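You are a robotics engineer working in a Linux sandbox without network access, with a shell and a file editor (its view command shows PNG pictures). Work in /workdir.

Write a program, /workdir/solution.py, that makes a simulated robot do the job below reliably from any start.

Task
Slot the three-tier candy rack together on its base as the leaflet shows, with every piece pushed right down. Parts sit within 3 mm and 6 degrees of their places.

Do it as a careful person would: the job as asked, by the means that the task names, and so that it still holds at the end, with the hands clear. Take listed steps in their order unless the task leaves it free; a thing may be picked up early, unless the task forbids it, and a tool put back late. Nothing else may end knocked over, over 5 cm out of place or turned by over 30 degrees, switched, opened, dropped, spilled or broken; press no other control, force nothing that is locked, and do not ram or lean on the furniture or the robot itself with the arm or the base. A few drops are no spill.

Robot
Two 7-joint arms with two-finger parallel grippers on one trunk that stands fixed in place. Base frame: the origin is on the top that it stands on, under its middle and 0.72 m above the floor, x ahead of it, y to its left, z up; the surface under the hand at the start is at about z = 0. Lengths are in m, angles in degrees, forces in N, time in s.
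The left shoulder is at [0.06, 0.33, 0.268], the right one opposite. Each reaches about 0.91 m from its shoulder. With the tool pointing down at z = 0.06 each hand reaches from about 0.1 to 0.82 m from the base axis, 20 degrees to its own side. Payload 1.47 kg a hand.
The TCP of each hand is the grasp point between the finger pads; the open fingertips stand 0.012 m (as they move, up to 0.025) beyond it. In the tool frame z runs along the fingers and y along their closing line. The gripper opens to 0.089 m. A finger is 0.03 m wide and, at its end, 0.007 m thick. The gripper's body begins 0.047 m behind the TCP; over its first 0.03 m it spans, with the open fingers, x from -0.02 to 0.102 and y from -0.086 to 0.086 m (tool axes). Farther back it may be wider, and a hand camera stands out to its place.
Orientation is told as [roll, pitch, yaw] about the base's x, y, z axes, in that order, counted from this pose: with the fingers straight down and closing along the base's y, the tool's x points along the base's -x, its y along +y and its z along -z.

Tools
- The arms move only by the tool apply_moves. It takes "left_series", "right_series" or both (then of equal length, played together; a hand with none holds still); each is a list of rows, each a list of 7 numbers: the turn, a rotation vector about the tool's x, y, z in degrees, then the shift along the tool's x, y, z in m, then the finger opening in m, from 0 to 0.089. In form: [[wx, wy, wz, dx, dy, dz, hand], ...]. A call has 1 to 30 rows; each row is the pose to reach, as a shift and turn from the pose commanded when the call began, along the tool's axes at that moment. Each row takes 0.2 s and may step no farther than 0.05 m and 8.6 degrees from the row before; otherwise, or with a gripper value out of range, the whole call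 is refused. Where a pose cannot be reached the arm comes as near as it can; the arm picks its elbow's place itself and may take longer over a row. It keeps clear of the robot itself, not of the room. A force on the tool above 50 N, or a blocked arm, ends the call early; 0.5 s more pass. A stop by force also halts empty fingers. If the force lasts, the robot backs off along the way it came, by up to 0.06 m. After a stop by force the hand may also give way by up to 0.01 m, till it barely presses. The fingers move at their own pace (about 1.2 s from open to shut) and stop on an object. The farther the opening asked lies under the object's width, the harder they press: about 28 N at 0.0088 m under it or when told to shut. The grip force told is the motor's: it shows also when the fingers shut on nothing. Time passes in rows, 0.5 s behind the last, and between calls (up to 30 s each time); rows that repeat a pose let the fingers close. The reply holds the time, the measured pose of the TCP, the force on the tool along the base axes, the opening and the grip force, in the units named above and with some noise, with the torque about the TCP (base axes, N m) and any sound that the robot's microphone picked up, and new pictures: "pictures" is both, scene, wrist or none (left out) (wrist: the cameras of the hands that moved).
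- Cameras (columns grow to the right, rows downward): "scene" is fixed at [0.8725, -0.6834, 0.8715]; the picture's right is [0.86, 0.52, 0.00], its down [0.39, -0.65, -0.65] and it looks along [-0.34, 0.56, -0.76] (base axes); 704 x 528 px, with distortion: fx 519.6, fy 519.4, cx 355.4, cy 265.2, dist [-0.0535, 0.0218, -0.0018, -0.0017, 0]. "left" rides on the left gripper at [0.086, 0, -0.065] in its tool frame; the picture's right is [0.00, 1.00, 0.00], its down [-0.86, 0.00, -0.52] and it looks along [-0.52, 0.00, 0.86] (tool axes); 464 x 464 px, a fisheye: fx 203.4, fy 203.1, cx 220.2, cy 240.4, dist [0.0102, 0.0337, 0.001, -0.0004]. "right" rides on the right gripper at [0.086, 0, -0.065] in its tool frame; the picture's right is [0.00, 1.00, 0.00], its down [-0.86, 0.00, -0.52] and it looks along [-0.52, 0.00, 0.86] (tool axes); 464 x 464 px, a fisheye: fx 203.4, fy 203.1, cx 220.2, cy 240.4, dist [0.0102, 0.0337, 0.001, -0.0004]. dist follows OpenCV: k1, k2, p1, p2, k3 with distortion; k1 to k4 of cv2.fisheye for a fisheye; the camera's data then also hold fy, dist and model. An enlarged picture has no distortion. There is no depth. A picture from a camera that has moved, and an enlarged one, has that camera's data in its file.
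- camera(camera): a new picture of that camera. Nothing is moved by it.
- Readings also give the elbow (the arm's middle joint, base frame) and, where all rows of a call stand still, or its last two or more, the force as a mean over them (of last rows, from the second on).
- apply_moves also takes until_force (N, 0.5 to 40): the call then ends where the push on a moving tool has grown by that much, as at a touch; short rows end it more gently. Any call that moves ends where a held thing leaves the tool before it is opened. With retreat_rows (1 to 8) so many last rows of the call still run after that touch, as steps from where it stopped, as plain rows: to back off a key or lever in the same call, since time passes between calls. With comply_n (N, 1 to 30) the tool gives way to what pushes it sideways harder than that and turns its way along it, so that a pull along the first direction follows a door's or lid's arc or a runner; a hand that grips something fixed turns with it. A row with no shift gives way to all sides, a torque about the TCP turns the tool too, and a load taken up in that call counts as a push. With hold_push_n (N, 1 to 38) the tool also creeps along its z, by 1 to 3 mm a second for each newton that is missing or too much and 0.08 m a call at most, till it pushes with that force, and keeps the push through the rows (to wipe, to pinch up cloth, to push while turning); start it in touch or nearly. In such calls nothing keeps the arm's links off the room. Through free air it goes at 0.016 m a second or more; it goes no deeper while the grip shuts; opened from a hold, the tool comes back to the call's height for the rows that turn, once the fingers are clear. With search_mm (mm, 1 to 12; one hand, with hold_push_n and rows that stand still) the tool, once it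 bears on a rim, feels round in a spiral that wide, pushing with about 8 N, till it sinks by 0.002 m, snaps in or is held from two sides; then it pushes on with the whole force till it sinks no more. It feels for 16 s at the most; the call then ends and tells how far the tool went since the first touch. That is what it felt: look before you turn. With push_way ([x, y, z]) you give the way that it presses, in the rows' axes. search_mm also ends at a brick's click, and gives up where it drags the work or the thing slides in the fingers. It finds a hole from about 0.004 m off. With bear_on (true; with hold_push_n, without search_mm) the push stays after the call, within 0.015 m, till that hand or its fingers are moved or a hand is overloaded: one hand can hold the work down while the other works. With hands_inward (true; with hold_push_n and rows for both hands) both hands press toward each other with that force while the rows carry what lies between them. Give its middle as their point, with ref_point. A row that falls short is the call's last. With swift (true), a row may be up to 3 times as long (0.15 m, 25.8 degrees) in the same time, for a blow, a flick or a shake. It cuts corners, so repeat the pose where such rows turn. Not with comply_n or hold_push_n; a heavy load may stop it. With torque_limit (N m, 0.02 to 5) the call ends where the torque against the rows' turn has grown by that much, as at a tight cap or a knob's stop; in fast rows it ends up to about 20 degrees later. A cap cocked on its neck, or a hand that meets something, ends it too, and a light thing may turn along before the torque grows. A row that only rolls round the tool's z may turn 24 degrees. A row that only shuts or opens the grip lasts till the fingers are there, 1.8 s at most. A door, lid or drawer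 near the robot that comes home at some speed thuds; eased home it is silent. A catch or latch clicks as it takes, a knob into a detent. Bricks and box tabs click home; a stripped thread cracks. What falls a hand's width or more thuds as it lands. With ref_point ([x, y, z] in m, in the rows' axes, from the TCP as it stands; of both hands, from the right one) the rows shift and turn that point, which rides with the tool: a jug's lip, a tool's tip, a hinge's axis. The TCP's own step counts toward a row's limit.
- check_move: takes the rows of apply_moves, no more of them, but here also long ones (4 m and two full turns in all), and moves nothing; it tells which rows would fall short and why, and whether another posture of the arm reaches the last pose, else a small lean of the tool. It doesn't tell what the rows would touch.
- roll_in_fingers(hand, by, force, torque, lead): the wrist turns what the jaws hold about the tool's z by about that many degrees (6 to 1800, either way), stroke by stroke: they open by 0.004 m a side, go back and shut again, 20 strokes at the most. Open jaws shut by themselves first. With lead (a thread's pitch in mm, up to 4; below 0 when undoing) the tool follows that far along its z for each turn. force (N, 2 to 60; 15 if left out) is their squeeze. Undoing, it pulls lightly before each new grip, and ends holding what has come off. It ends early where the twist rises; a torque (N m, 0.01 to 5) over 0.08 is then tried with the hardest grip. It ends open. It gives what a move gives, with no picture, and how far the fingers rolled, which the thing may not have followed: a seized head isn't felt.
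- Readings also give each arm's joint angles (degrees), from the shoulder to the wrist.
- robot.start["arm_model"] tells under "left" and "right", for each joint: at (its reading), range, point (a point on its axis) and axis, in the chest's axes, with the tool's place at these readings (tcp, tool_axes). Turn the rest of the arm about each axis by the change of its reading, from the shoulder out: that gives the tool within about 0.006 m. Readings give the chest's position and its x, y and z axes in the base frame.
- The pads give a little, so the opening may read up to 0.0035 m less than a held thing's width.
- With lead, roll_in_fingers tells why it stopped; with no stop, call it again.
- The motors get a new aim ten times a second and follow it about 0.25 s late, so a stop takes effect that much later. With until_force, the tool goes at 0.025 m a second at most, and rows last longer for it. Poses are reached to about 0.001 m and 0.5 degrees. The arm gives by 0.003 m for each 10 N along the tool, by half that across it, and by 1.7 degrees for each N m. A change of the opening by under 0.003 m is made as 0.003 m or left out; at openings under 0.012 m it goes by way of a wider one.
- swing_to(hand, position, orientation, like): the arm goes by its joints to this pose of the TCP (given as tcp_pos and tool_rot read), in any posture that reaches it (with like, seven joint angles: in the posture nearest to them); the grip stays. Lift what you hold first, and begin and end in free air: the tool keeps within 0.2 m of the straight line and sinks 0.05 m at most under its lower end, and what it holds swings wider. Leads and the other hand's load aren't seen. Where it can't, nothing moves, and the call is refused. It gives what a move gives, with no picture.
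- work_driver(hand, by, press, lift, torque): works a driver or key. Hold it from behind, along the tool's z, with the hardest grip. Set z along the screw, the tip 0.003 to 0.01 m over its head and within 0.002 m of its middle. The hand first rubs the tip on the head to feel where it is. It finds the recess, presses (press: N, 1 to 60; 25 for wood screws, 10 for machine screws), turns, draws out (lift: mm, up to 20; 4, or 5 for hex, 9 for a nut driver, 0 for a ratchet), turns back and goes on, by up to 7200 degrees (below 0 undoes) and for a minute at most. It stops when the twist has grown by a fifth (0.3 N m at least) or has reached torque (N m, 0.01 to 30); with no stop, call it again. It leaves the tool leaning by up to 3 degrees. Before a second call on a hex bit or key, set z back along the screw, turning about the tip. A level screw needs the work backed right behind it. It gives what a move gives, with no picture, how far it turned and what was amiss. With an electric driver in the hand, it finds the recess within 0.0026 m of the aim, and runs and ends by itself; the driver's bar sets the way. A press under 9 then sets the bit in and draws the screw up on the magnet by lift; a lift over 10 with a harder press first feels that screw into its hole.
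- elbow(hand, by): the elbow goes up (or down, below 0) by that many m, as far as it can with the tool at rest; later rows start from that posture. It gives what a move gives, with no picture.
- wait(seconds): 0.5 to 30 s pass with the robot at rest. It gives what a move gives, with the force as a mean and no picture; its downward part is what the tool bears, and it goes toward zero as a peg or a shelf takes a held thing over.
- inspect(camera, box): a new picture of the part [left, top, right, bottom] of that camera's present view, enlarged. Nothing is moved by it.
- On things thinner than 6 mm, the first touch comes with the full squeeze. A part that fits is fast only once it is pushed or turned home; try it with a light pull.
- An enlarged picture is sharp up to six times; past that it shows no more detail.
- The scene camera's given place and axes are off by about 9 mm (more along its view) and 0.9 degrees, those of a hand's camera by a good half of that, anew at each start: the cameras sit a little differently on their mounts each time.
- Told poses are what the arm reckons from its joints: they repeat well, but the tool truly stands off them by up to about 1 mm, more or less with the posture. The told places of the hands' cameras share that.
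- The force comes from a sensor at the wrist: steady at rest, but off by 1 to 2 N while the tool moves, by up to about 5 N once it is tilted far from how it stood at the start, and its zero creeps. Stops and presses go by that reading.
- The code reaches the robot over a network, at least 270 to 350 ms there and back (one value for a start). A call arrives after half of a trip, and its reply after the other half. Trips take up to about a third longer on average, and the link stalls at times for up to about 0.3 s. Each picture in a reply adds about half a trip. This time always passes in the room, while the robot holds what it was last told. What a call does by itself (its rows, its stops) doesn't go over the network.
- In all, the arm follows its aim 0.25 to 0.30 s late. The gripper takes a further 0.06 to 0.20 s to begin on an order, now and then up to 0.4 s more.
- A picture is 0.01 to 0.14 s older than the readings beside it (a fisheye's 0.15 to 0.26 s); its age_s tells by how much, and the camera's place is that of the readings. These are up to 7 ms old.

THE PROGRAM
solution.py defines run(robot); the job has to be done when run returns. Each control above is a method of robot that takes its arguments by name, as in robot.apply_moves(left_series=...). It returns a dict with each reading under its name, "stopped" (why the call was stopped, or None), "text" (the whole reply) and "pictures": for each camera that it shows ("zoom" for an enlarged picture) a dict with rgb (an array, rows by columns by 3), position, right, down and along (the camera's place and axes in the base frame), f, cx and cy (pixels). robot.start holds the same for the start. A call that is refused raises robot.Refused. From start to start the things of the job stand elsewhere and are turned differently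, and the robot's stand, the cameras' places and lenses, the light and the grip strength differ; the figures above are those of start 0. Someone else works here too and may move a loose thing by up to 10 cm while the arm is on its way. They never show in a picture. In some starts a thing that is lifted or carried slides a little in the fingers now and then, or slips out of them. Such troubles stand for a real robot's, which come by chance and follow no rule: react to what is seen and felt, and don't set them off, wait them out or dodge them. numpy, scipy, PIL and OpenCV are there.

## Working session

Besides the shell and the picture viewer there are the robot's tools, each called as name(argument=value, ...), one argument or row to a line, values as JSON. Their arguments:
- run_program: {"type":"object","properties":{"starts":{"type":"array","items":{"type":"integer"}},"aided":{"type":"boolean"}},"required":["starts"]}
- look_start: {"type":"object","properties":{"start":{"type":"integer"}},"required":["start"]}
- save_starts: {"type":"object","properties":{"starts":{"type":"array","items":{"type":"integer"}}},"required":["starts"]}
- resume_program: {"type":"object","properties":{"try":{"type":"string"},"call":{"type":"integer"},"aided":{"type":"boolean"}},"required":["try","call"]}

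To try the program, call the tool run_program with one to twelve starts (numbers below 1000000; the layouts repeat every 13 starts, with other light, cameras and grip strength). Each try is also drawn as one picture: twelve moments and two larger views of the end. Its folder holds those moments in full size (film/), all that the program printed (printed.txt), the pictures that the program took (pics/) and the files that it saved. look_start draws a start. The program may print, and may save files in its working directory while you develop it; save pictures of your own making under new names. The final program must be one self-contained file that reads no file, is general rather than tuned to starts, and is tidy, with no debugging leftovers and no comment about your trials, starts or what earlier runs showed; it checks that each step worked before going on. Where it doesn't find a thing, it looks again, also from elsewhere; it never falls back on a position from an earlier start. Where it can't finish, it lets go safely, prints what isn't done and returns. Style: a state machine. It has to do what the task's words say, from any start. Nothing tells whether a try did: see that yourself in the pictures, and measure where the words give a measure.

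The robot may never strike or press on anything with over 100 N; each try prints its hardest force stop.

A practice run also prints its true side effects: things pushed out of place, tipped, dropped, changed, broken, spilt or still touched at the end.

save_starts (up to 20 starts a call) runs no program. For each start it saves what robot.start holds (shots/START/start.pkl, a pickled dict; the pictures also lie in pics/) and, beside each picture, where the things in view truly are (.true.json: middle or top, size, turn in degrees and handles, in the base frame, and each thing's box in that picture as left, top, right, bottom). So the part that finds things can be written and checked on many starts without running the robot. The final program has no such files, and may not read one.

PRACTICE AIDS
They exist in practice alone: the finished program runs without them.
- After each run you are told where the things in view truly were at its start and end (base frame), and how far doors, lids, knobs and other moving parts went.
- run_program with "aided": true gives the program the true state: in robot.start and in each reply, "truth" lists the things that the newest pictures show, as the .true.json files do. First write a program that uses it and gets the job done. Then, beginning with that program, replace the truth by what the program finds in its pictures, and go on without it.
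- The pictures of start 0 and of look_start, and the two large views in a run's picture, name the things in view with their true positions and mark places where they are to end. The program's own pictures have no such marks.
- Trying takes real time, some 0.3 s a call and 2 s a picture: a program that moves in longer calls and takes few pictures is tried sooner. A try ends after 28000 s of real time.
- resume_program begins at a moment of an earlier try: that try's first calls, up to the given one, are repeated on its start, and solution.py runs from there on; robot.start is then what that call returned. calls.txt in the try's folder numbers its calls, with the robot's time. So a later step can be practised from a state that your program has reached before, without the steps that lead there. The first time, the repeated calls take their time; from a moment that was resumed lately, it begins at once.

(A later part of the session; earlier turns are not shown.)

```bash
cd /workdir/dev; sed -n 1,400p p5_job.py
```

```text
# ---------------------------------------------------------------- the job

RACK_HEIGHT, PARK_HEIGHT = 0.2, 0.33
LOOK_BACK, ENTRY_BACK = 0.07, 0.15
SETBACKS_ALLOWED = 8
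SQUARE_ON = [*itertools.product((0, 0.04, -0.04, 0.08, -0.08, 0.12, -0.12), ((0, 0), (30, 0), (-30, 0)))]
ALSO_ASKANCE = [*itertools.product((0, -0.04), ((0, 0), (30, 0), (-30, 0), (75, -30), (-75, 30)))]
DIVIDER_ZONES = np.array([(-0.01, 0.07, 0.03), (-0.13, 0.3, 0.03)])
LEAFLET_LOOKOUTS = ((-0.14, 0.02, 0.37), (-0.12, 0.12, 0.5), (0.1, 0.05, 0.5), (0.1, 0.05, 0.37),
                    (-0.3, 0.12, 0.5), (-0.3, 0.02, 0.37))


class Job:
    """The state machine: each state does one step, checks it and returns the state to go on with.

    A step that fails raises Trouble; `recover` then goes on from what the hands feel.
    """

    def __init__(self, robot):
        self.robot = robot
        self.arms = [Arm(robot, hand) for hand in ("right", "left")]
        self.scene = View(robot.start["pictures"]["scene"])
        self.views = [arm.view(robot.start["pictures"][arm.hand]) for arm in self.arms] + [self.scene]
        self.pieces = kit()
        self.leaflet = Piece("leaflet", Kind([], leaflet_grips(), 0, reversible=False), LEAFLET, None)
        self.leaflet.lost = self.leaflet.loose = True
        self.leaflet_home = self.piece = self.arm = self.grip = self.way = None
        self.direct, self.drift, self.memory = False, np.eye(4), []
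        self.setbacks = collections.Counter()

    def run(self):
        state = self.survey
        while state is not None:
            try:
                state = state()
            except (Trouble, self.robot.Refused) as trouble:
                print(f"{self.piece.name if self.piece else 'Looking round'}: {trouble}")
                self.setbacks[self.piece] += 1
                if self.setbacks[self.piece] > SETBACKS_ALLOWED + 2:
                    state = None if state == self.finish else self.finish
                elif self.piece:
                    state = self.recover
        missing = [piece.name for piece in self.pieces if not piece.done]
        missing += ["putting the leaflet back"] * self.leaflet_astray()
        print("Not done: " + ", ".join(missing) if missing else "The rack is assembled.")

    # ------------------------------------------------------------ what is where

    def things(self):
        """All known things but the one at hand, as (shape, pose)."""
        return [(JIG, np.eye(4)), (BASE, np.eye(4))] + [(p.shape, p.pose) for p in self.pieces + [self.leaflet]
                                                        if p is not self.piece and not p.lost]

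    def solids(self, margin=0.0):
        """The solids of those things, the leaflet's with a margin round them."""
        return [(part, boxes + np.array([[-margin], [margin]]) * (shape is LEAFLET))
                for shape, pose in self.things() for part, boxes in shape.at(pose)]

    def rack(self):
        """The base and the pieces that are set into it, as (shape, pose)."""
        return [(BASE, np.eye(4))] + [(p.shape, p.pose) for p in self.pieces if p.done and p is not self.piece]

    def leaflet_astray(self):
        if self.leaflet_home is None:
            return False
        change = as_nudge(inverse(self.leaflet_home) @ self.leaflet.pose)
        return bool(np.linalg.norm(change[:3]) > 30 or np.linalg.norm(change[3:]) > 12)

    def other(self, arm):
        return self.arms[arm is self.arms[0]]

    def nearest_arm(self, point):
        return min(self.arms, key=lambda arm: np.linalg.norm(arm.chain.shoulder - point))

    # ------------------------------------------------------------ getting about

    def travel(self, arm, pose):
        """Leave the present place, go up until well above everything near the way, and swing over to above a pose."""
        if arm.exit is not None:
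            arm.move((arm.exit, 0.025))
            arm.exit = None
        points = carry(self.leaflet.pose, LEAFLET.points) if self.leaflet.pose is not None else np.zeros((0, 3))
        near = cKDTree(np.linspace(arm.aim[:2, 3], pose[:2, 3], 20)).query(points[:, :2])[0] < 0.2
        floor = 0.06 + points[near, 2].max(initial=0.25 if self.leaflet.lost else RACK_HEIGHT)
        start, end = (arm.within_reach(moved(p, z=max(0.0, floor - corners_of(arm.solids(p))[:, 2].min())))
                      for p in (arm.aim, pose))
        if start[2, 3] > arm.aim[2, 3] + 0.003:
            arm.move((start, 0.045))
        arm.swing(end)

    def park(self, arm):
        if not arm.parked:
            self.travel(arm, at_height(arm.chain.rest @ tool((0.38, 0, 0), 180), PARK_HEIGHT))
            arm.parked = True

    def work_with(self, arm):
        """Make this the working arm, with the other one out of its way."""
        self.park(self.other(arm))
        self.arm = arm

    def stand_off(self, distance):
        """The tool's pose this far before the planned grip."""
        return moved(self.piece.pose @ self.grip.pose, *-distance * self.piece.pose[:3, :3] @ self.way)

    def come_in(self):
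        """Bring the open hand to where its way to the piece begins, and look from there."""
        arm, entry = self.arm, self.arm.within_reach(self.stand_off(ENTRY_BACK))
        self.travel(arm, entry)
        return arm.move((entry, 0.04), opening=self.grip.opening, look=True)

    # ------------------------------------------------------------ planning

    def plan(self):
        """Choose the grip, the way in and the way round that are free and strain the joints least; returns the arm, if any.

        The leaflet is heavy, and is taken as nearly over its middle as can be.
        """
        piece, options = self.piece, []
        obstacles, by_hand_over = self.solids(margin=0.008), (None,) * (piece is not self.leaflet)

        @functools.cache
        def entering(grip, k):
            start = advanced(piece.pose @ grip.pose, -0.0025 * grip.flush)
            way = piece.pose[:3, :3] @ grip.ways[k]
            poses = [moved(start, *-back * way) for back in (0, 0.02, 0.04, LOOK_BACK, 0.11, ENTRY_BACK)]
            poses += [moved(poses[-1], z=up) for up in (0.04, 0.08, 0.12)]
            worst = 0.0
            for step, pose in enumerate(poses):
                if worst < np.inf:
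                    around = obstacles + piece.solids() * (step > 3)
                    worst = max(worst, tightness(clearance(hand_solids(pose, grip.opening), around)))
            return worst, poses[5], poses[3], piece.pose @ grip.pose

        def hardship(arm, grip, k, goal):
            cost, entry, *path = entering(grip, k)
            if cost < np.inf and goal is not None:
                end = goal @ grip.pose
                high = moved(end, z=0.1)
                path += [between(path[1], high, 0.5), high, end]
                cost += self.placing(grip, goal)
            if cost < np.inf:
                entry = arm.within_reach(entry)
                hands = [solid for part in (0, 0.33, 0.67) for solid in hand_solids(between(entry, path[0], part), grip.opening)]
                cost += arm.chain.strain(path, obstacles) + arm.chain.strain([entry]) / 100 + tightness(clearance(hands, obstacles)) / 100
            if cost < np.inf and goal is None:
                cost += min(piece.kind.partners(grip).values(), default=10 if grip.flush else np.inf)
            return cost

        for arm, grip in itertools.product(self.arms, piece.kind.grips):
            start = piece.pose @ grip.pose
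            cost = (grip.cost + 3 * piece.spurned[grip] + 3 * (1 + start[2, 2])
                    + 14 * np.linalg.norm((start[:3, 3] - arm.chain.shoulder)[:2])
                    + 150 * np.linalg.norm((start[:3, 3] - piece.middle())[:2]) * (piece is self.leaflet)
                    + 0.5 * (arm is not self.arm) + 0.3 * (grip is not self.grip))
            for k, goal in itertools.product(range(len(grip.ways)), piece.goals() * grip.final + by_hand_over):
                turn = 630 if goal is None else np.linalg.norm(as_nudge(inverse(piece.pose) @ goal)[3:])
                if start[2, 2] < 0.1:
                    options.append((cost + k + turn / 90, arm, grip, k, goal))
        best = (np.inf,)
        for cost, *option in sorted(options, key=lambda option: option[0]):
            if cost < best[0]:
                best = min(best, (cost + hardship(*option), *option), key=lambda option: option[0])
        if best[0] == np.inf:
            return None
        _, arm, self.grip, k, goal = best
        self.way, self.direct = self.grip.ways[k], goal is not None
        piece.goal = goal if self.direct else piece.goal
        return arm

    def placing(self, grip, goal):
        """The cost of setting the piece into the rack with this grip, best with the camera before the rack."""
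        end = goal @ grip.pose
        gap = clearance(hand_solids(end, min(grip.opening, grip.width + 0.012)), self.solids(margin=0.008))
        return tightness(gap) + (end[0, 0] < -0.5)

    def meetings(self, giver):
        """Ways to pass the piece to the other hand, as (cost, its grip, the goal, the piece's pose)."""
        piece, taker = self.piece, self.other(giver)
        across = unit(taker.chain.shoulder - giver.chain.shoulder)
        ahead = frame(yaw=giver.chain.ahead)[:3, 0]
        middle = (giver.chain.shoulder + taker.chain.shoulder) / 2 + 0.32 * ahead + 0.1 * EZ
        for grip, nearness in piece.kind.partners(giver.grip).items():
            cost, k = min((self.placing(grip, goal) + taker.chain.strain([moved(goal @ grip.pose, z=z) for z in (0.1, 0)]), k)
                          for k, goal in enumerate(piece.goals()))
            giving, taking = inverse(giver.hold), grip.pose
            own = pointing((giving + taking)[:3, 3] / 2, (giving - taking)[:3, 2], (giving + taking)[:3, 2] + 0.01 * EY)
            for lean in (0, 30, -30, 60) if cost < np.inf else ():
                pose = pointing(middle, across, np.sin(lean * DEG) * ahead - np.cos(lean * DEG) * EZ) @ inverse(own)
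                strain = giver.chain.strain([pose @ giving, advanced(pose @ giving, -0.1)])
                strain += taker.chain.strain([advanced(pose @ taking, -ENTRY_BACK), pose @ taking])
                yield cost + strain + nearness + 3 * piece.spurned[grip] + abs(lean) / 30, grip, piece.goals()[k], pose

    def pushes(self):
        """Ways to push a fallen piece lengthwise or crosswise with shut fingers, as (cost, arm, first pose, last pose)."""
        piece, obstacles = self.piece, self.solids(margin=0.008)
        if piece is self.leaflet or not piece.loose:
            return
        corners, middle = corners_of(piece.solids()), piece.middle()
        height = max(corners[:, 2].min() + 0.0025, (corners[:, 2].min() + middle[2]) / 2)
        touch = min(0.0, clearance(piece.solids(), obstacles)) - 0.0015
        for turn, length in itertools.product(range(0, 360, 90), (0.03, 0.06, 0.09)):
            axes = frame(middle, heading(piece.pose) + turn)
            way, behind = axes[:3, 0], carry(inverse(axes), corners)[:, 0].min() - 0.022
            track = [moved(piece.pose, *way * part + 0.002 * EZ) for part in np.linspace(0, length, 7)]
            if ((middle + length * way)[0] > max(middle[0], 0.13)
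                    or any(clearance(piece.shape.at(pose), obstacles) < touch for pose in track)):
                continue
            options = []
            for arm, yaw, tilt in itertools.product(self.arms, range(0, 360, 90), (0, 22, -22)):
                first = advanced(axes @ tool((behind, 0, 0), yaw, tilt), -fingertip(0))
                first = moved(first, z=height - corners_of(hand_solids(first, 0))[:, 2].min())
                path = [moved(first, *way * part) for part in np.linspace(0, length + 0.01, 5)]
                path = [advanced(first, -back) for back in (0.1, 0.05)] + path + [advanced(path[-1], -0.05)]
                cost = max(tightness(clearance(hand_solids(pose, 0), obstacles)) for pose in path)
                if cost < np.inf and clearance(hand_solids(first, 0), piece.solids()) > 0:
                    options.append((cost + arm.chain.strain(path, obstacles) + abs(tilt) / 20 - 30 * length, arm, first, path[-2]))
            yield from sorted((option for option in options if option[0] < np.inf), key=lambda option: option[0])[:1]

    # ------------------------------------------------------------ seeing

    def overlook(self, points):
        """An enlarged picture of these points from the scene camera, in a list that is empty if it is of no use."""
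        if self.scene is None:
            return []
        view = enlarge(self.robot, "scene", self.scene, points)
        view.hiders = [solid for arm in self.arms for solid in hand_solids(arm.pose, arm.gap)]
        return [view]

    def close_up(self, arm, centre, radius):
        """An enlarged picture round a point from the camera of a hand that has just had a look."""
        across = arm.sight.pose[:3, :2].T
        close = enlarge(self.robot, arm.hand, arm.sight, centre + radius * np.vstack([across, -across]), widest=0.65)
        close.hiders += hand_solids(self.other(arm).pose, self.other(arm).gap)
        return close

    def look_from(self, arm, eye, target, stances):
        """Have a hand look at a point from a place; tells whether it could."""
        pose = arm.lookout(np.array(eye), target, stances)
        if pose is not None:
            with contextlib.suppress(Trouble):
                self.travel(arm, pose)
                return arm.move(opening=0.012, look=True) is not None
        return False

    def look_at(self, centre, radius, eyes, count):
        """So many enlarged pictures round a point, from the first of these places that the nearer hand can reach."""
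        self.work_with(self.nearest_arm(centre))
        views = (self.close_up(self.arm, centre, radius) for eye in eyes if self.look_from(self.arm, eye, centre, SQUARE_ON))
        return list(itertools.islice(views, count))

    def look_round(self, centre, radius, count=5):
        bearing = self.nearest_arm(centre).chain.bearing(centre)
        eyes = [centre * [1, 1, 0] + carry(frame(yaw=bearing + turn), (out, 0, 0.37))
                for turn, out in ((180, 0.2), (100, 0.17), (260, 0.17), (0, 0.06), (180, 0.06))]
        return self.look_at(centre, radius, eyes, count)

    def watch(self):
        """Have the idle hand look at the piece's place from its own side of the rack, as nearly face on as it can."""
        idle, goal = self.other(self.arm), self.piece.goal
        own, busy = (arm.chain.bearing(np.zeros(3)) + 180 for arm in (idle, self.arm))
        eyes = [carry(frame(yaw=own + np.sign(wrap(own - busy)) * turn), (0.36, 0, 0.38)) for turn in range(-15, 76, 15)]
        for eye in sorted(eyes, key=lambda eye: -abs(eye @ goal[:3, 1])):
            if idle.sight is None:
                self.look_from(idle, eye, goal[:3, 3] + 0.05 * EZ, ALSO_ASKANCE)

    def side_views(self, pose):
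        """Enlarged pictures of the piece at this pose, with the rack below it, from the scene camera and the idle hand."""
        idle, centre = self.other(self.arm), carry(pose, self.piece.shape.middle) - 0.03 * EZ
        views = self.overlook(centre + 0.16 * np.vstack([np.eye(3), -np.eye(3)]))
        return views + ([self.close_up(idle, centre, 0.15)] if idle.sight else [])

    def placed(self, views, in_the_way=()):
        """Those views that show the rack clearly, with their cameras' poses corrected by it."""
        clear = []
        for view in views:
            seen = [Sighting(view, shape, lambda x, pose=pose: inverse(view.pose @ nudge(x)) @ pose, [*self.solids(), *in_the_way])
                    for shape, pose in self.rack()]
            start = best_of(seen, grid(np.zeros(6), {3: (0.6, 0.06), 4: (0.6, 0.06)}), 1.5)
            x, _ = fit(seen, start, (1.5, 1.5, 1.5, 0.3, 0.3, 0.2), (3, 2, 1.5, 1.5), np.zeros(6))
            self.last_placed = (view.data["f"], x, support(seen, x))
            if support(seen, x) > 0.5:
                view.pose = view.pose @ nudge(x)
                clear.append(view)
        return clear

    def match(self, views, pose, spread, **options):
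        return Match(views, self.piece.shape, pose, spread, self.solids(), **options)

    def convincing(self, found):
        if found.shape in (SHELF, TOP_SHELF) and abs(found.pose[2, 2]) > 0.7:
            rival = Match([s.view for s in found.sightings], TOP_SHELF if found.shape is SHELF else SHELF, found.pose,
                          STANDING, self.solids())
            return found.support > 0.6 and found.slots > max(0.5, rival.slots)
        return found.support > 0.4

    def recognise(self, view, spread):
        """Measure the piece in a new view, with the earlier ones if it is loose; tells whether it is there."""
        piece = self.piece
        if piece.loose:
            self.views = self.views[-4:] + [self.close_up(self.arm, piece.middle(), piece.shape.radius + 0.015)]
            found = self.match(self.views, piece.pose, LOOSE, reaches=(10, 6, 4, 2.5, 1.5, 1.5))
            there = found.support > 0.4 and support(found.sightings[-1:], found.change) > 0.3
        else:
            found = self.match([view], piece.pose, spread)
            there, found.pose = self.convincing(found), frame(found.pose[:3, 3], heading(found.pose))
        if there:
            piece.pose = found.pose
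        return there

    def identify(self, view):
        """Pick the piece out where it should be, or else in the place of another one of its kind."""
        piece = self.piece
        if self.recognise(view, STANDING):
            return True
        for twin in self.pieces:
            if twin.kind is piece.kind and twin is not piece and not (twin.done or twin.loose or piece.loose):
                piece.pose, twin.pose = twin.pose, piece.pose
                if self.recognise(view, STANDING):
                    return True
                piece.pose, twin.pose = twin.pose, piece.pose
        return False

    def discover(self, views, shape, centre, radius, guesses):
        """The best match of a shape with the edges that the known things don't explain, in each of its flips."""
        if len(views) < 3:
            return []
        self.placed(views)
        for view in views:
            things = self.things()
            for earlier in self.memory if shape is DIVIDER else ():
                if np.abs(as_nudge(inverse(earlier.told) @ view.told)).max() < 4:
                    view.compare(earlier, [solid for pose in self.piece.kind.stock for solid in shape.at(pose)])
                    things = [thing for thing in things if thing[0] in (shape, JIG)]
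            view.ignore(things, self.solids())
        best = best_match(views, shape, centre, radius, self.solids(), guesses)
        matches = [Match(views, shape, best.pose @ flip, LOOSE, self.solids()) for flip in shape.flips if best]
        return matches * any(found.evidence > 0.15 for found in matches)

    def follow_board(self):
        """Go on from the board's new place if the scene camera shows that it has been moved; tells whether it has."""
        places = []
        for view in self.overlook(JIG.points * 1.25):
            for guess in [np.eye(4)] + scan(view, JIG, np.eye(4), 0.12, range(-25, 26), count=3, cell=3 * MM):
                solids = [(guess @ part, boxes) for part, boxes in self.solids()]
                seen = [Sighting(view, shape, lambda x, pose=pose: inverse(view.pose) @ guess @ nudge(x) @ pose, solids)
                        for shape, pose in self.things() if shape is not LEAFLET]
                x, _ = fit(seen, np.zeros(6), (5, 5, 0, 0, 0, 1), (3, 2, 1.5))
                places.append((support(seen, x) + 0.15 * (not places), guess @ nudge(x)))
        quality, jig = max(places, key=lambda place: place[0], default=(0, np.eye(4)))
        if quality < 0.6 or np.abs(as_nudge(jig) * [1, 1, 1, 4, 4, 4]).max() < 4:
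            return False
        for arm in self.arms:
            arm.rebase(jig)
        self.scene.pose, self.views, self.memory = inverse(jig) @ self.scene.pose, [], []
        if self.leaflet_home is not None:
            self.leaflet.pose, self.leaflet_home = inverse(jig) @ self.leaflet.pose, inverse(jig) @ self.leaflet_home
        return True

    def measure(self, wrist):
        """Measure how the piece sits in the fingers (`slip`) and how the arm is off against the rack (`drift`)."""
        arm, shape, others = self.arm, self.piece.shape, self.solids()
        grip, pose = inverse(arm.grip.pose), wrist.tool @ arm.hold
        rack = [Sighting(wrist, part, lambda x, place=place: inverse(wrist.tool @ nudge(x[6:]) @ arm.mount) @ place,
                         others + shape.at(pose))
                for part, place in self.rack()]
        held = [Sighting(wrist, shape, lambda x: inverse(arm.mount) @ nudge(x[:6]) @ grip, others)]
        held += [Sighting(view, shape, lambda x, view=view: inverse(view.pose) @ wrist.tool @ nudge(x[6:]) @ nudge(x[:6]) @ grip, others)
                 for view in self.placed(self.side_views(pose), shape.at(pose))]
        arm_spread, slip_spread = (1, 1, 1, 0.2, 0.2, 0.2), (3, 1, 5, 0.5, 3, 0.5)
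        kept, _ = fit(rack, np.r_[arm.slip, np.zeros(6)], (0,) * 6 + arm_spread)
        if support(rack, kept) < 0.5 and self.follow_board():
            raise Trouble("the board has been moved")
        downward = np.r_[-wrist.tool[2, :3] * [1, 0, 1], np.zeros(9)]
        sunk = best_of(held, kept + np.arange(-4, 16, 0.5)[:, None] * downward, 1.5)
        anyhow = best_of(held, grid(kept, {0: (9, 1.5), 2: (10.5, 1.5), 4: (10, 1)}), 2.0)
        results = []
        for x, doubt in ((kept, 0.0), (sunk, 0.01), (anyhow, 0.08)):
            x = best_of(held, grid(x, {1: (2, 0.4), 5: (1, 0.33)}), 1.0)
            x = best_of(held, grid(x, {0: (1.5, 0.5), 2: (1.5, 0.5), 4: (1, 0.33)}), 1.0)
            x, _ = fit(rack + held, x, slip_spread + arm_spread, (3, 2, 1.5, 1.5), np.r_[arm.slip * [1, 0, 1, 0, 1, 0], [0] * 6])
            results.append((support(held, x) - doubt, x))
        quality, x = max(results, key=lambda result: result[0])
        arm.slip, self.drift = x[:6], wrist.tool @ nudge(x[6:]) @ inverse(wrist.tool)
        return quality

    def measure_sag(self, view):
        """Measure how the piece sits in the working hand; held by its very edge, it may have swung far."""
        arm, held = self.arm, view.tool @ self.arm.hold
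        pads = advanced(view.tool, fingertip(arm.gap) - 0.003)
        poses = np.array([pads @ nudge(x) @ inverse(pads) @ held for x in grid(np.zeros(6), {3: (20, 2), 4: (60, 2)})])
        swung = poses[np.argsort(-outline_scores([view], arm.shape, poses, 3.0))[:24 * arm.grip.flush]]
        found = max((self.match([view], pose, LOOSE, reaches=(10, 6, 4, 2.5, 1.5)) for pose in [held, *swung]),
                    key=lambda found: found.evidence)
        arm.slip = as_nudge(inverse(view.tool) @ found.pose @ arm.grip.pose)

    def examine(self, views):
        """Make sure that the piece sits in its place; if it doesn't, note where it is."""
        piece = self.piece
```

```bash
cd /workdir/dev; sed -n 400,790p p5_job.py; cat dbg_run.py x6.py replay.py
```

```text
        piece = self.piece
        found = self.match(views, piece.goal, (2, 2, 2, 1, 1, 1))
        raised = self.match(views, moved(piece.goal, z=0.012), LOOSE, spans={2: (14, 2), 4: (8, 1)})
        found = raised if raised.support > found.support + 0.1 else found
        piece.pose, piece.lost, self.views = found.pose, found.support < 0.35, []
        if not piece.settle():
            raise Trouble("it does not sit in its place")

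    def tool_for(self, x=0.0, z=0.0):
        """The tool's pose that holds the piece this far from its place."""
        return inverse(self.drift) @ moved(self.piece.goal, x=x, z=z) @ inverse(self.arm.hold)

    def above_seat(self):
        return (self.drift @ self.arm.pose @ self.arm.hold)[2, 3] - self.piece.goal[2, 3]

    def hover(self):
        """How far before and above its place the piece is held for measuring."""
        piece = self.piece
        if piece.passes is None:
            return 0.0, piece.kind.entry + 0.01
        return piece.passes[1], piece.passes[0] - piece.goal[2, 3] + 0.01

    def touch_down(self):
        """Lower what the working hand holds until it bears, and let go of it there."""
        arm, piece = self.arm, self.piece
        depth = corners_of(arm.solids(arm.aim))[:, 2].min() - TABLE_Z * MM
        hold, arm.grip = arm.hold, None
        arm.move((moved(arm.aim, z=-depth - 0.005), 0.004), until_force=4)
        piece.pose, piece.loose, self.views = arm.pose @ hold, True, []
        arm.set_fingers(min(arm.gap + 0.018, 0.089))
        arm.aim = arm.pose
        arm.exit = advanced(arm.aim, -LOOK_BACK)

    # ------------------------------------------------------------ states: getting to know the place

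    def survey(self):
        """Find the base, first in the pictures at hand and then from above the table."""
        lookouts = [(arm, x) for x in (0.35, 0.5) for arm in self.arms]
        while self.views or lookouts:
            if self.views:
                view = self.views.pop(0)
            else:
                arm, x = lookouts.pop(0)
                self.work_with(arm)
                self.travel(arm, tool((x, arm.chain.shoulder[1] / 3, PARK_HEIGHT), 180))
                view = arm.move(look=True)
            guesses = scan(view, BASE, frame((0.5, 0, 0.03)), 0.4, range(0, 360, 4), cell=3 * MM)
            best = max((Match([view], BASE, pose, (10, 10, 15, 1, 1, 3)) for pose in guesses),
                       key=lambda found: found.support + found.slots)
            if best.support > 0.87 and best.slots > 0.87 and best.seen > 0.8:
                for arm in self.arms:
                    arm.rebase(frame(best.pose[:3, 3], heading(best.pose)))
                return self.calibrate
        raise Trouble("the base is not to be seen")

    def calibrate(self):
        """Look at the bare base from five poses to learn one hand camera's mount and the base's exact pose."""
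        arm = next(arm for arm in self.arms if not arm.calibrated)
        self.work_with(arm)
        centre = frame(yaw=arm.chain.bearing(np.zeros(3)))
        poses = [arm.within_reach(centre @ tool(position, 180 + turn, tilt)) for position, turn, tilt in (
            ((-0.04, -0.15, 0.24), -45, 0), ((0, 0, 0.14), -90, 0), ((-0.09, 0, 0.14), 0, 20),
            ((0, 0, 0.14), 90, 0), ((-0.04, 0.15, 0.24), 45, 0))]
        self.travel(arm, poses[0])
        views = [arm.move((pose, 0.04), opening=0.025, look=True) for pose in poses]
        guesses = scan(views[1], BASE, np.eye(4), 0.05, [*range(-4, 5, 2), *range(176, 185, 2)], count=2)
        quality, mount, jig = max((hand_eye(views, guess) for guess in guesses), key=lambda result: result[0])
        if quality < 0.85:
            raise Trouble("the base cannot be measured")
        arm.mount, arm.calibrated = mount, True
        for other in self.arms:
            if other is arm or not other.calibrated:
                other.rebase(jig)
        return self.register if all(arm.calibrated for arm in self.arms) else self.calibrate

    def register(self):
        """Find the base in the scene camera's enlarged picture, which places that camera in the jig's frame."""
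        for arm in self.arms:
            self.park(arm)
        self.scene.pose = inverse(self.arms[0].origin) @ self.scene.told
        views, stock = self.overlook(BASE.points * 1.2), [solid for piece in self.pieces for solid in piece.solids()]
        guesses = [Match(views, BASE_SLOTS, guess, (10, 10, 20, 1, 1, 2), stock, reaches=(12, 8, 4, 2)).pose
                   for guess in scan(views[0], BASE, np.eye(4), 0.08, range(-3, 4), count=3)]
        found = max((Match(views, BASE, guess, (10, 10, 20, 1.5, 1.5, 2), stock, reaches=(4, 3, 2, 1.5, 1.5))
                     for guess in guesses), key=lambda found: found.support + found.slots)
        self.scene.pose = inverse(found.pose) @ self.scene.pose
        if min(found.support, found.slots) < 0.92:
            print("The scene camera does not show the base clearly; going on with the hands' cameras alone.")
            self.scene = None
        return self.scout

    def scout(self):
        """Find the leaflet, which stands by the dividers and may lie or lean over them."""
        leaflet, known = self.leaflet, [self.leaflet.pose] * (self.leaflet_home is not None)
        centre = leaflet.middle() if known else np.array([-0.25, 0.38, 0.1])
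        self.views = self.look_at(centre, 0.35, LEAFLET_LOOKOUTS, count=4)
        matches = self.discover(self.views, LEAFLET, centre, 0.3, known)

        def plausibility(found):
            """Its face is the same any way round and its foot is often hidden, but it rests low and on the table."""
            heights = carry(found.pose, LEAFLET.points)[:, 2]
            likeness = sum(np.trace(found.pose[:3, :3].T @ pose[:3, :3]) for pose in known)
            return found.evidence + 0.1 * likeness - 3 * heights.mean() - 10 * (heights.min() < (TABLE_Z - 20) * MM)

        if matches:
            leaflet.pose = max(matches, key=plausibility).pose
            self.leaflet_home = self.leaflet_home if known else leaflet.pose
        leaflet.lost = not matches
        return self.choose

    # ------------------------------------------------------------ states: one piece

    def choose(self):
        """Go on with the next piece. A leaflet that lies over the board is moved off it first, and back at the end."""
        leaflet = self.leaflet
        self.piece = next((piece for piece in self.pieces if not piece.done), None)
        if self.piece and self.setbacks[self.piece] > SETBACKS_ALLOWED:
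            self.piece = None
        if not leaflet.lost and self.setbacks[leaflet] <= SETBACKS_ALLOWED:
            overhang = corners_of(leaflet.solids())[:, 0].max() + BOARD_X * MM
            if overhang > 0.01 if self.piece else self.leaflet_astray():
                leaflet.goal = moved(leaflet.pose, x=-overhang - 0.04) if self.piece else self.leaflet_home
                self.piece = leaflet
        if self.piece is None:
            return self.inspect
        return self.memorise if self.piece.shape is DIVIDER and not (self.memory or self.piece.loose) else self.find

    def memorise(self):
        """Take pictures of where the dividers travel; one that falls there is small, and best found by what has changed."""
        self.memory = [view for centre in DIVIDER_ZONES for view in self.look_round(centre, 0.2)]
        return self.find

    def find(self):
        """Go to where the piece should be and look for it."""
        piece = self.piece
        look_again = self.scout if piece is self.leaflet else self.search
        if piece.lost:
            return look_again
        for looks in range(5):
            arm = self.plan()
            if arm is None or piece.spurned.total() >= 4 and any(self.pushes()):
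                return self.poke
            change = as_nudge(inverse(arm.aim) @ arm.within_reach(self.stand_off(ENTRY_BACK)))
            if looks and arm is self.arm and np.abs(change).max() < 20:
                return self.approach
            self.work_with(arm)
            if not self.identify(self.come_in()):
                piece.lost = True
                self.setbacks[piece] += 1
                return look_again
            if piece is not self.leaflet and piece.settle():
                return self.choose
        raise Trouble("it is not seen twice in the same place")

    def search(self):
        """Look for a piece that has fallen or been moved: round its last place first, then all along the board."""
        piece = self.piece
        self.follow_board()
        last = np.r_[piece.middle()[:2], 0.03]
        first, then = (sorted(places, key=lambda place: np.linalg.norm(place - last)) for places in (
            DIVIDER_ZONES if piece.shape is DIVIDER else [last],
            np.array([*itertools.product((0.05, -0.2), (-0.4, -0.2, 0, 0.2, 0.4), [0.03])])))
        for centre in first + then:
            views = self.look_round(centre, 0.2)
            matches = self.discover(views, piece.shape, centre, 0.2, piece.kind.stock + [piece.goal])
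            if matches:
                piece.found_at(max(matches, key=lambda found: found.evidence).pose)
                piece.settle()
                self.views = views
                return self.choose
        self.setbacks[piece] += SETBACKS_ALLOWED // 2
        raise Trouble("it is nowhere to be seen")

    def poke(self):
        """Push a fallen piece that no grip can get at, if possible to where one can, and look for it again."""
        piece, start = self.piece, self.piece.pose
        pushes = sorted(self.pushes(), key=lambda push: push[0])
        piece.lost, piece.spurned = True, collections.Counter()
        self.setbacks[piece] += 1
        if not pushes:
            raise Trouble("no hand can get at it")
        for _, arm, first, last in pushes + pushes[:1]:
            piece.pose = last @ inverse(first) @ start
            if self.plan():
                break
        self.work_with(arm)
        entry = arm.within_reach(advanced(first, -ENTRY_BACK))
        self.travel(arm, entry)
        arm.move((entry, 0.04), (advanced(first, -0.05), 0.02), opening=0.0)
        arm.move((first, 0.005), until_force=4)
        if arm.pose[2, 3] < first[2, 3] + 0.004:
            arm.move((at_height(last, arm.aim[2, 3]), 0.005), until_force=10)
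        arm.exit = advanced(arm.aim, -LOOK_BACK)
        return self.search

    def approach(self):
        """Come close to the piece and measure it again."""
        arm = self.arm
        arm.exit = arm.within_reach(self.stand_off(ENTRY_BACK))
        view = arm.move((arm.exit, 0.02), (self.stand_off(LOOK_BACK), 0.03), opening=self.grip.opening, look=True)
        if not self.recognise(view, (3, 3, 0.5, 0.2, 0.2, 2)):
            raise Trouble("it is not where it was")
        return self.grasp

    def grasp(self):
        """Bring the open fingers round the piece, shut them and check that they hold it."""
        piece, arm, grip = self.piece, self.arm, self.grip
        growth = fingertip(grip.width) - fingertip(grip.opening)
        if grip.flush:
            arm.move((self.stand_off(0.05), 0.01), (self.stand_off(0.012), 0.005), (self.stand_off(-growth - 0.003), 0.0015),
                     until_force=4)
            depth = (inverse(self.stand_off(0)) @ arm.pose)[2, 3] - growth
            free = depth > -0.0035
            if free:
                arm.move((self.stand_off(-depth), 0.003))
        else:
            arm.move((self.stand_off(0.05), 0.01), (self.stand_off(0), 0.005), until_force=7)
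            free = not arm.stopped
        if not (free and arm.take(piece.shape, grip, piece.pose)):
            piece.spurned[grip] += 1
            arm.set_fingers(grip.opening)
            arm.move((self.stand_off(LOOK_BACK), 0.015))
            raise Trouble("the fingers missed it" if free else "the fingers met something")
        giver = self.other(arm)
        if giver.grip:
            giver.let_go(0.008)
            giver.move((advanced(giver.aim, -0.04), 0.01), (advanced(giver.aim, -0.1), 0.025))
            arm.exit = None
            self.park(giver)
            return self.transport
        return self.shift if piece is self.leaflet else self.lift

    def shift(self):
        """Raise the leaflet, aslant if it is tucked under a piece, and set it down at its goal; then see where it rests."""
        arm, pieces = self.arm, [solid for piece in self.pieces for solid in piece.solids()]
        end = self.leaflet.goal @ inverse(arm.hold)
        height = max(arm.aim[2, 3], end[2, 3]) + 0.035
        up = max((at_height(moved(arm.aim, x, y), height) for x, y in ((0, 0), (0, 0.04), (0, -0.04), (-0.04, 0))),
                 key=lambda up: min(0.0, *(clearance(arm.solids(between(arm.aim, up, t)), pieces) for t in (0.2, 0.4, 0.7))))
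        arm.move((up, 0.004), (at_height(end, height), 0.005), until_force=15)
        self.touch_down()
        self.setbacks[self.leaflet] += 1
        return self.scout

    def lift(self):
        """Raise the piece out of where it stands and bring it into the open."""
        arm = self.arm
        arm.move((moved(arm.aim, z=0.036), 0.005), until_force=15)
        if arm.stopped:
            self.piece.spurned[arm.grip] += 1
            self.touch_down()
            raise Trouble("it is caught on something")
        if arm.exit is not None:
            arm.move((at_height(arm.exit, max(arm.exit[2, 3], arm.aim[2, 3])), 0.03))
            arm.exit = None
        return self.transport if self.direct else self.hand_over

    def hand_over(self):
        """Hold the piece out between the arms, for the other hand to take it as the rack needs it."""
        piece, giver = self.piece, self.arm
        for _ in range(3):
            cost, grip, goal, pose = min(self.meetings(giver), key=lambda meeting: meeting[0], default=(np.inf,) * 4)
            if cost == np.inf:
                return self.put_down
            self.travel(giver, pose @ inverse(giver.hold))
            self.measure_sag(giver.move((pose @ inverse(giver.hold), 0.02), look=True))
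            if np.abs(as_nudge(inverse(pose) @ giver.pose @ giver.hold)[3:]).max() < 8:
                break
        piece.pose, piece.goal, piece.loose, self.views = giver.pose @ giver.hold, goal, True, [giver.sight]
        self.arm, self.grip, self.way, self.direct = self.other(giver), grip, grip.ways[-1], True
        if not self.recognise(self.come_in(), LOOSE):
            raise Trouble("the second hand does not see it")
        return self.approach

    def put_down(self):
        """Lay the piece flat on a free part of the board or the table, where it can be gripped anew."""
        arm = self.arm
        places = [tool((x, y, 0.06), yaw) for x, y in ((0.08, 0.3), (-0.28, -0.05)) for yaw in range(0, 360, 45)]
        pose = min(places, key=lambda place: arm.chain.strain([place]) + tightness(
            clearance(arm.solids(moved(place, z=-0.03)), self.solids(margin=0.02)) / 5))
< truncated lines 281-333 >
...> piece.kind.entry / 2:
            raise Trouble(f"it stops {self.above_seat() / MM:.0f} mm above its seat")
        return self.release

    def release(self):
        """Let go, draw back and check in the pictures that the piece sits in its place."""
        piece, arm = self.piece, self.arm
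        arm.let_go(0.006)
        piece.pose, piece.loose = piece.goal, True
        view = arm.move((moved(arm.aim, z=0.03), 0.015), (moved(arm.aim, z=LOOK_BACK), 0.03), look=True)
        self.examine(self.placed([view] + self.side_views(piece.goal), piece.solids()) or [view])
        return self.choose

    def recover(self):
        """Go on from what the hands feel: with the piece if one of them still holds it well, else by finding it anew."""
        piece, reply = self.piece, self.robot.wait(seconds=1)
        for arm in self.arms:
            arm.read(reply)
            arm.aim = arm.pose
            if arm.grip and not arm.pinches():
                piece.pose, piece.lost, piece.loose, arm.grip = arm.pose @ arm.hold, True, True, None
        holder = next((arm for arm in self.arms if arm.grip), None)
        if holder is not self.arm and not piece.lost:
            piece.spurned[self.grip] += 1
            self.direct = False
        if holder is None:
            return self.choose
        piece.lost = False
        self.work_with(holder)
        if holder.feels(holder.grip) and piece is not self.leaflet and self.setbacks[piece] <= SETBACKS_ALLOWED:
            return self.lift
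        self.touch_down()
        return self.choose

    # ------------------------------------------------------------ states: the end

    def inspect(self):
        """Look the rack over once more."""
        views = self.look_round(0.08 * EZ, 0.17, count=3)
        self.park(self.arm)
        views = self.placed(views + self.overlook(np.vstack([carry(p.goal, p.shape.points) for p in self.pieces])))
        for self.piece in [piece for piece in self.pieces if piece.done and views]:
            self.examine(views)
        return self.finish

    def finish(self):
        """Leave with empty hands."""
        for self.arm in self.arms:
            if self.arm.grip:
                self.touch_down()
            self.park(self.arm)


def run(robot):
    Job(robot).run()


# ======== debugging wrapper (not part of the final program)
import pickle, time, traceback, sys
np.set_printoptions(precision=1,suppress=True,linewidth=200)
QUIET=[]; NOTES=[]; HOOK=[None]; DROP=[None]; SETUP=[]; print_=print
class Halt(Exception): pass
def note(*a,loud=False):
    t=' '.join(str(x) for x in a); NOTES.append(t)
    if loud: print_(t)
def print(*a,**k): note(*a,loud=True)
class Proxy:
    def __init__(s,robot):
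        s._r=robot; s.Refused=robot.Refused; s.log=[]; s.truth=robot.start.get('truth'); s.clock=0; s.tag=''
        s.start={k:v for k,v in robot.start.items() if k!='truth'}; s.log.append(('start','',{},dict(robot.start)))
    def __getattr__(s,name):
        def call(**kw):
            if DROP[0] and name=='apply_moves':
                rep=DROP[0](kw)
                if rep: return rep
            return s.raw(name,**kw)
        return call
    def raw(s,name,**kw):
        try: rep=getattr(s._r,name)(**kw)
        except s.Refused as e: note('   REFUSED',name,s.tag,str(e)[:200],loud=True); raise
        s.log.append((name,s.tag,kw,dict(rep))); s.truth=rep.get('truth',s.truth); s.clock=rep.get('clock',s.clock)
        odd=[l for l in rep['text'].split('\n') if any(w in l for w in('sound','heard','out of reach','thud','microphone','left the tool','short by'))]
        if odd and name!='check_move': note('   TEXT',len(s.log)-1,s.tag,odd[0][:150],loud='left the tool' in odd[0])
        if HOOK[0]: HOOK[0]()
        return {k:v for k,v in rep.items() if k!='truth'}
def true_jig(truth):
    b=[t for t in truth if t['name'] in('candy rack base','stepped rack side','rack lip','slotted rack shelf')][0]; psi=round((b['yaw']-90)/45)*45
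    return frame((0.535,-0.055,0.029)) if psi==0 else frame((0.4812,0.0066,0.029),psi)
TNAME={'side':'side','two-slot shelf':'shelf','one-slot shelf':'shelf','lip':'lip','header':'header','divider':'divider','leaflet':'leaflet'}
def centre_of(shape): return np.array({'side':(0,0,55),'lip':(0,0,37.5),'header':(0,0,56),'divider':(0,0,9),'leaflet':(0,17.6,9.9)}.get(shape.name,(0,0,-4.5)))*MM
def run(robot):
    px=Proxy(robot); job=Job(px); T=true_jig(px.truth) if px.truth else None; states=[]; known=[dict(t) for t in px.truth or []]; measures=[]
    px.T=T; px.first=px.truth
    def nearest(shape,pose):
        if T is None: return None,None
        c=carry(pose,centre_of(shape)); ts=[t for t in px.truth or [] if TNAME[shape.name] in t['name']]
        if not ts: return None,None
        t=min(ts,key=lambda t:np.linalg.norm(carry(inverse(T),t['centre'])-c)); return t,(carry(inverse(T),t['centre'])-c)
    def err(shape,pose):
        t,d=nearest(shape,pose); return ' true-est %s tilt %s'%(d/MM,t['tilt']) if t else ''
    def hook():
        st=px.tag.split(' ')[0]
        if px.truth and not QUIET and st in('find','approach','calibrate','survey','register','grasp','search','scout','inspect') and not any(a.grip for a in job.arms):
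            for t in px.truth:
                ks=[k for k in known if k['name']==t['name']]; d=min([np.linalg.norm(np.array(k['centre'])-t['centre']) for k in ks] or [0])
                done=any(q.done and TNAME[q.shape.name] in t['name'] and np.linalg.norm(carry(T@q.goal,centre_of(q.shape))-t['centre'])<0.0025 for q in job.pieces)
                if d>0.003 and not done and 'drawer' not in t['name']: note('   MOVED',len(px.log)-1,px.tag,t['name'],'to',carry(inverse(T),t['centre'])/MM,round(t['yaw']-heading(T)),t['tilt'],'by',round(d*1000),loud=True)
                if d>0.003 or not ks: known.append(dict(t))
    HOOK[0]=hook
    def gr(g): return None if g is None else (g.pose,g.ways,g.width/MM,(g.opening-g.width)/2/MM,g.cost,g.final,g.flush)
    def snapshot():
        p,a=job.piece,job.arm
        return dict(piece=(job.pieces+[job.leaflet]).index(p) if p else None,hand=a.hand if a else None,drift=job.drift,grip=gr(job.grip),scene=job.scene and job.scene.pose,
                    holds={x.hand:(gr(x.grip),x.slip.copy()) for x in job.arms},leaf=(job.leaflet.pose,job.leaflet.lost,job.leaflet.goal,job.leaflet_home),way=job.way,direct=job.direct,
                    loose=[q.loose for q in job.pieces],lost=[q.lost for q in job.pieces],
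                    poses=[q.pose for q in job.pieces],goals=[q.goal for q in job.pieces],done=[q.done for q in job.pieces],cal={x.hand:(x.mount,x.origin) for x in job.arms})
    def angles(p): return Rotation.from_matrix(p[:3,:3]).as_euler('xyz',degrees=True).round()
    def wrapstate(name):
        f=getattr(job,name)
        def g():
            px.tag=name+' '+(job.piece.name if job.piece else ''); n0=len(px.log); t0=time.process_time(); before=snapshot()
            try: return f()
            finally:
                p,a=job.piece,job.arm; msg=''
                if a is not None:
                    if name=='calibrate': msg='%s mount %s'%(a.hand,as_nudge(inverse(CAMERA_MOUNT)@a.mount).round(2).tolist())+(' jig err %s'%as_nudge(inverse(T)@a.origin).round(2).tolist() if T is not None else '')
                    elif name=='scout': msg='leaflet '+('%s %s'%(job.leaflet.pose[:3,3]/MM,angles(job.leaflet.pose))+err(LEAFLET,job.leaflet.pose) if not job.leaflet.lost else 'NONE')
                    elif p is not None and name in('find','approach','search','hand_over','put_down','poke'):
                        g_=job.grip; msg='%s %s %s %s'%(a.hand[0],p.pose[:3,3]/MM,angles(p.pose),'LOST' if p.lost else 'loose'*bool(p.loose))+err(p.shape,p.pose)
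                        if g_ in p.kind.grips and name!='search': msg+=' grip %d w%d %s'%(p.kind.grips.index(g_),g_.width/MM,'direct' if job.direct else 'INDIRECT')
                    elif p is not None and a.grip: msg='at %s F %s'%(as_nudge(inverse(p.goal)@job.drift@a.pose@a.hold),a.force)+err(p.shape,job.drift@a.pose@a.hold)
                    elif p is not None and name=='release': msg=err(p.shape,p.goal)
                note(n0,px.tag,px.clock,msg,'cpu %.1f'%(time.process_time()-t0),loud=name in LOUD)
                states.append(dict(name=name,n0=n0,n1=len(px.log),before=before,**snapshot()))
        setattr(job,name,g)
    for f in SETUP: f(job,px)
    for n in STATES:
        if hasattr(job,n): wrapstate(n)
    m0=job.measure
    def measure(*a,**k):
        measures.append(dict(n=len(px.log)-1,**snapshot())); r=m0(*a,**k)
        note('      measure',len(px.log)-1,'slip',job.arm.slip,'drift',as_nudge(inverse(job.arm.pose)@job.drift@job.arm.pose),'q %.2f'%r); return r
    job.measure=measure
    p0=job.placed
    def placed(views,*a):
        out=[]
        for v in views:
            out+=p0([v],*a); f_,x_,s_=job.last_placed; note('      placed f%d'%f_,x_.round(2).tolist(),'sup %.2f'%s_)
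        return out
    job.placed=placed
    f0=job.follow_board
    def follow():
        o=job.arms[0].origin; r=f0()
        if r:
            d=inverse(o)@job.arms[0].origin; note('   BOARD',len(px.log)-1,as_nudge(d),loud=True)
            if T is not None: T[:]=T@d
        return r
    job.follow_board=follow
    M0=Match.__init__
    def minit(s,*a,**k):
        M0(s,*a,**k)
        if px.tag.split(' ')[0] not in('survey','calibrate','search','register','scout'): note('      match',s.shape.name,s.change,'err',s.errors,'sup %.2f slots %.2f seen %.2f'%(s.support,s.slots,s.seen))
    Match.__init__=minit
    try: job.run()
    except Halt as e: note('halt',e,loud=True)
    except Exception: note(traceback.format_exc(),loud=True)
    finally:
        Match.__init__=M0
        if T is not None and all(p.done for p in job.pieces):
            es=[nearest(p.shape,p.goal) for p in job.pieces]
            note('TRUE worst %.1f mm, tilt %s, clock %d'%(max(np.abs(d).max()/MM if t else 99 for t,d in es),max(t['tilt'] if t else 99 for t,d in es),px.clock),loud=True)
        pickle.dump((px.log,states,measures),open('log.pkl','wb')); open('notes.txt','w').write('\n'.join(NOTES)+'\n')
STATES='survey calibrate scout register choose memorise find search approach grasp lift hand_over put_down transport align insert release recover shift poke inspect finish'.split()
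LOUD=['search','hand_over','put_down']
def seed_of(px): return int(px.start['pictures']['scene']['rgb'].astype(np.int64).sum())
def drops(choose):
    """choose(rng,job) -> {piece name: rows of carrying after which the fingers are opened}"""
    def setup(job,px):
        plan=choose(np.random.default_rng(seed_of(px)),job)
        def hook(kw):
            p=job.piece
            if p is None or p.name not in plan or px.tag.split(' ')[0] not in('lift','transport','align') or not job.arm.grip: return None
            key=job.arm.hand+'_series'; rows=kw.get(key)
            if rows is None: return None
            if plan[p.name]>=len(rows): plan[p.name]-=len(rows); return None
            k=plan.pop(p.name); shut=rows[0][6]
            px.raw('apply_moves',**{key:[r if i<k else r[:6]+[job.arm.grip.width+0.014] for i,r in enumerate(rows[:k+4])]},pictures='none')
            rep=px.raw('apply_moves',**{key:[[0]*6+[shut]]},pictures='none'); rep['stopped']='dropped on purpose'
            note('   DROP',len(px.log)-1,px.tag,'tool at',carry(inverse(job.arm.origin),rep[job.arm.hand+'_tcp_pos'])/MM,loud=True)
            return rep
        DROP[0]=hook
    SETUP.append(setup)
def halt_when(test):
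    def setup(job,px):
        f=job.choose
        def g():
            if test(job): raise Halt()
            return f()
        job.choose=g
    SETUP.append(setup)
drops(lambda rng,job:{p.name:int(rng.integers(14,40)) for p in job.pieces if rng.random()<(0.7 if p.shape is DIVIDER else 0.5 if p.shape is HEADER else 0)})
LOUD[:]=[]
QUIET.append(1)
# offline helpers: rebuild views from a debug log
for f in 'p1_model p2_vision p3_arm p4_kit p5_job dbg'.split(): exec(compile(open('/workdir/dev/%s.py'%f).read(),'/workdir/dev/%s.py'%f,'exec'))
class FakeRobot:
    class Refused(Exception): pass
    def __init__(s,start): s.start=start; s.next=None
    def inspect(s,**k): return s.next
OLD2NEW=frame(roll=60.3-90)@frame((0,0.0015,0.1525))
def load(path): return pickle.load(open('/workdir/runs/'+path+'/log.pkl','rb'))
def job_at(log,snap,n):
    job=Job(FakeRobot(log[0][3]))
    for a in job.arms:
        a.rebase(snap['cal'][a.hand][1]); a.mount=snap['cal'][a.hand][0]
        a.read([l[3] for l in log[:n+1] if a.hand+'_tcp_pos' in l[3]][-1]); a.aim=a.pose
        if a.hand==snap['hand']: job.arm=a
    for p,a,b,c in zip(job.pieces,snap['poses'],snap['goals'],snap['done']): p.pose,p.goal,p.done=a,b,c
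    p=job.piece=(job.pieces+[job.leaflet])[snap['piece']] if snap['piece'] is not None else None
    job.drift=snap['drift']
    if snap['scene'] is None: job.scene=None
    else: job.scene.pose=snap['scene']
    if 'holds' in snap:
        for q,a,b in zip(job.pieces,snap['loose'],snap['lost']): q.loose,q.lost=a,b
        job.way,job.direct=snap['way'],snap['direct']
        if 'leaf' in snap: job.leaflet.pose,job.leaflet.lost,job.leaflet.goal,job.leaflet_home=snap['leaf']
        elif snap['leaflet'] is not None and abs(snap['leaflet'][1,3])<0.7: job.leaflet.pose,job.leaflet.lost=snap['leaflet']@OLD2NEW,False
        mk=lambda g: None if g is None else Grip(*g)
        job.grip=mk(snap['grip'])
        for a in job.arms: a.grip,a.slip=mk(snap['holds'][a.hand][0]),snap['holds'][a.hand][1].copy(); a.shape=p.shape if p else None
    elif p is not None and snap['grip'] is not None:
        job.grip=job.arm.grip=Grip(snap['grip'],[-EZ],6,8,0,True,False); job.arm.slip=snap['slip'].copy(); job.arm.shape=p.shape
    return job
def state_at(states,n): return [s for s in states if s['n0']<=n<s['n1']][-1]
def wrist_at(job,log,n):
    h=[h for h in log[n][3]['pictures'] if h in('left','right')][0]; a=[a for a in job.arms if a.hand==h][0]; a.read(log[n][3]); return a.view(log[n][3]['pictures'][h])
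def zoom_at(job,log,n):
    job.robot.next=log[n][3]
    cam=log[n][2]['camera']
    if cam=='scene':
        for a in job.arms: a.read([l[3] for l in log[:n+1] if a.hand+'_tcp_pos' in l[3]][-1])
        return job.overlook(BASE.points)[0]
    for a in job.arms: a.read([l[3] for l in log[:n+1] if a.hand+'_tcp_pos' in l[3]][-1])
    k=max(i for i in range(n) if cam in (log[i][3].get('pictures') or {})); w=wrist_at(job,log,k); a=[a for a in job.arms if a.hand==cam][0]; a.sight=w
    return job.close_up(a,w.pose[:3,3]+0.3*w.pose[:3,2],0.1)
def remeasure(log,m):
    job=job_at(log,m,m['n']); w=wrist_at(job,log,m['n']); job.robot.next=log[m['n']+1][3]; job.quality=job.measure(w); return job
def shots(run):
    out={}
    for k,d in pickle.load(open('/workdir/runs/%s/shots.pkl'%run,'rb')).items():
        v=View.__new__(View); v.__dict__=d; v.novel=np.ones((*v.image.shape[:2],1),np.float32); v.hiders=[]; out[k]=v
    return out
```

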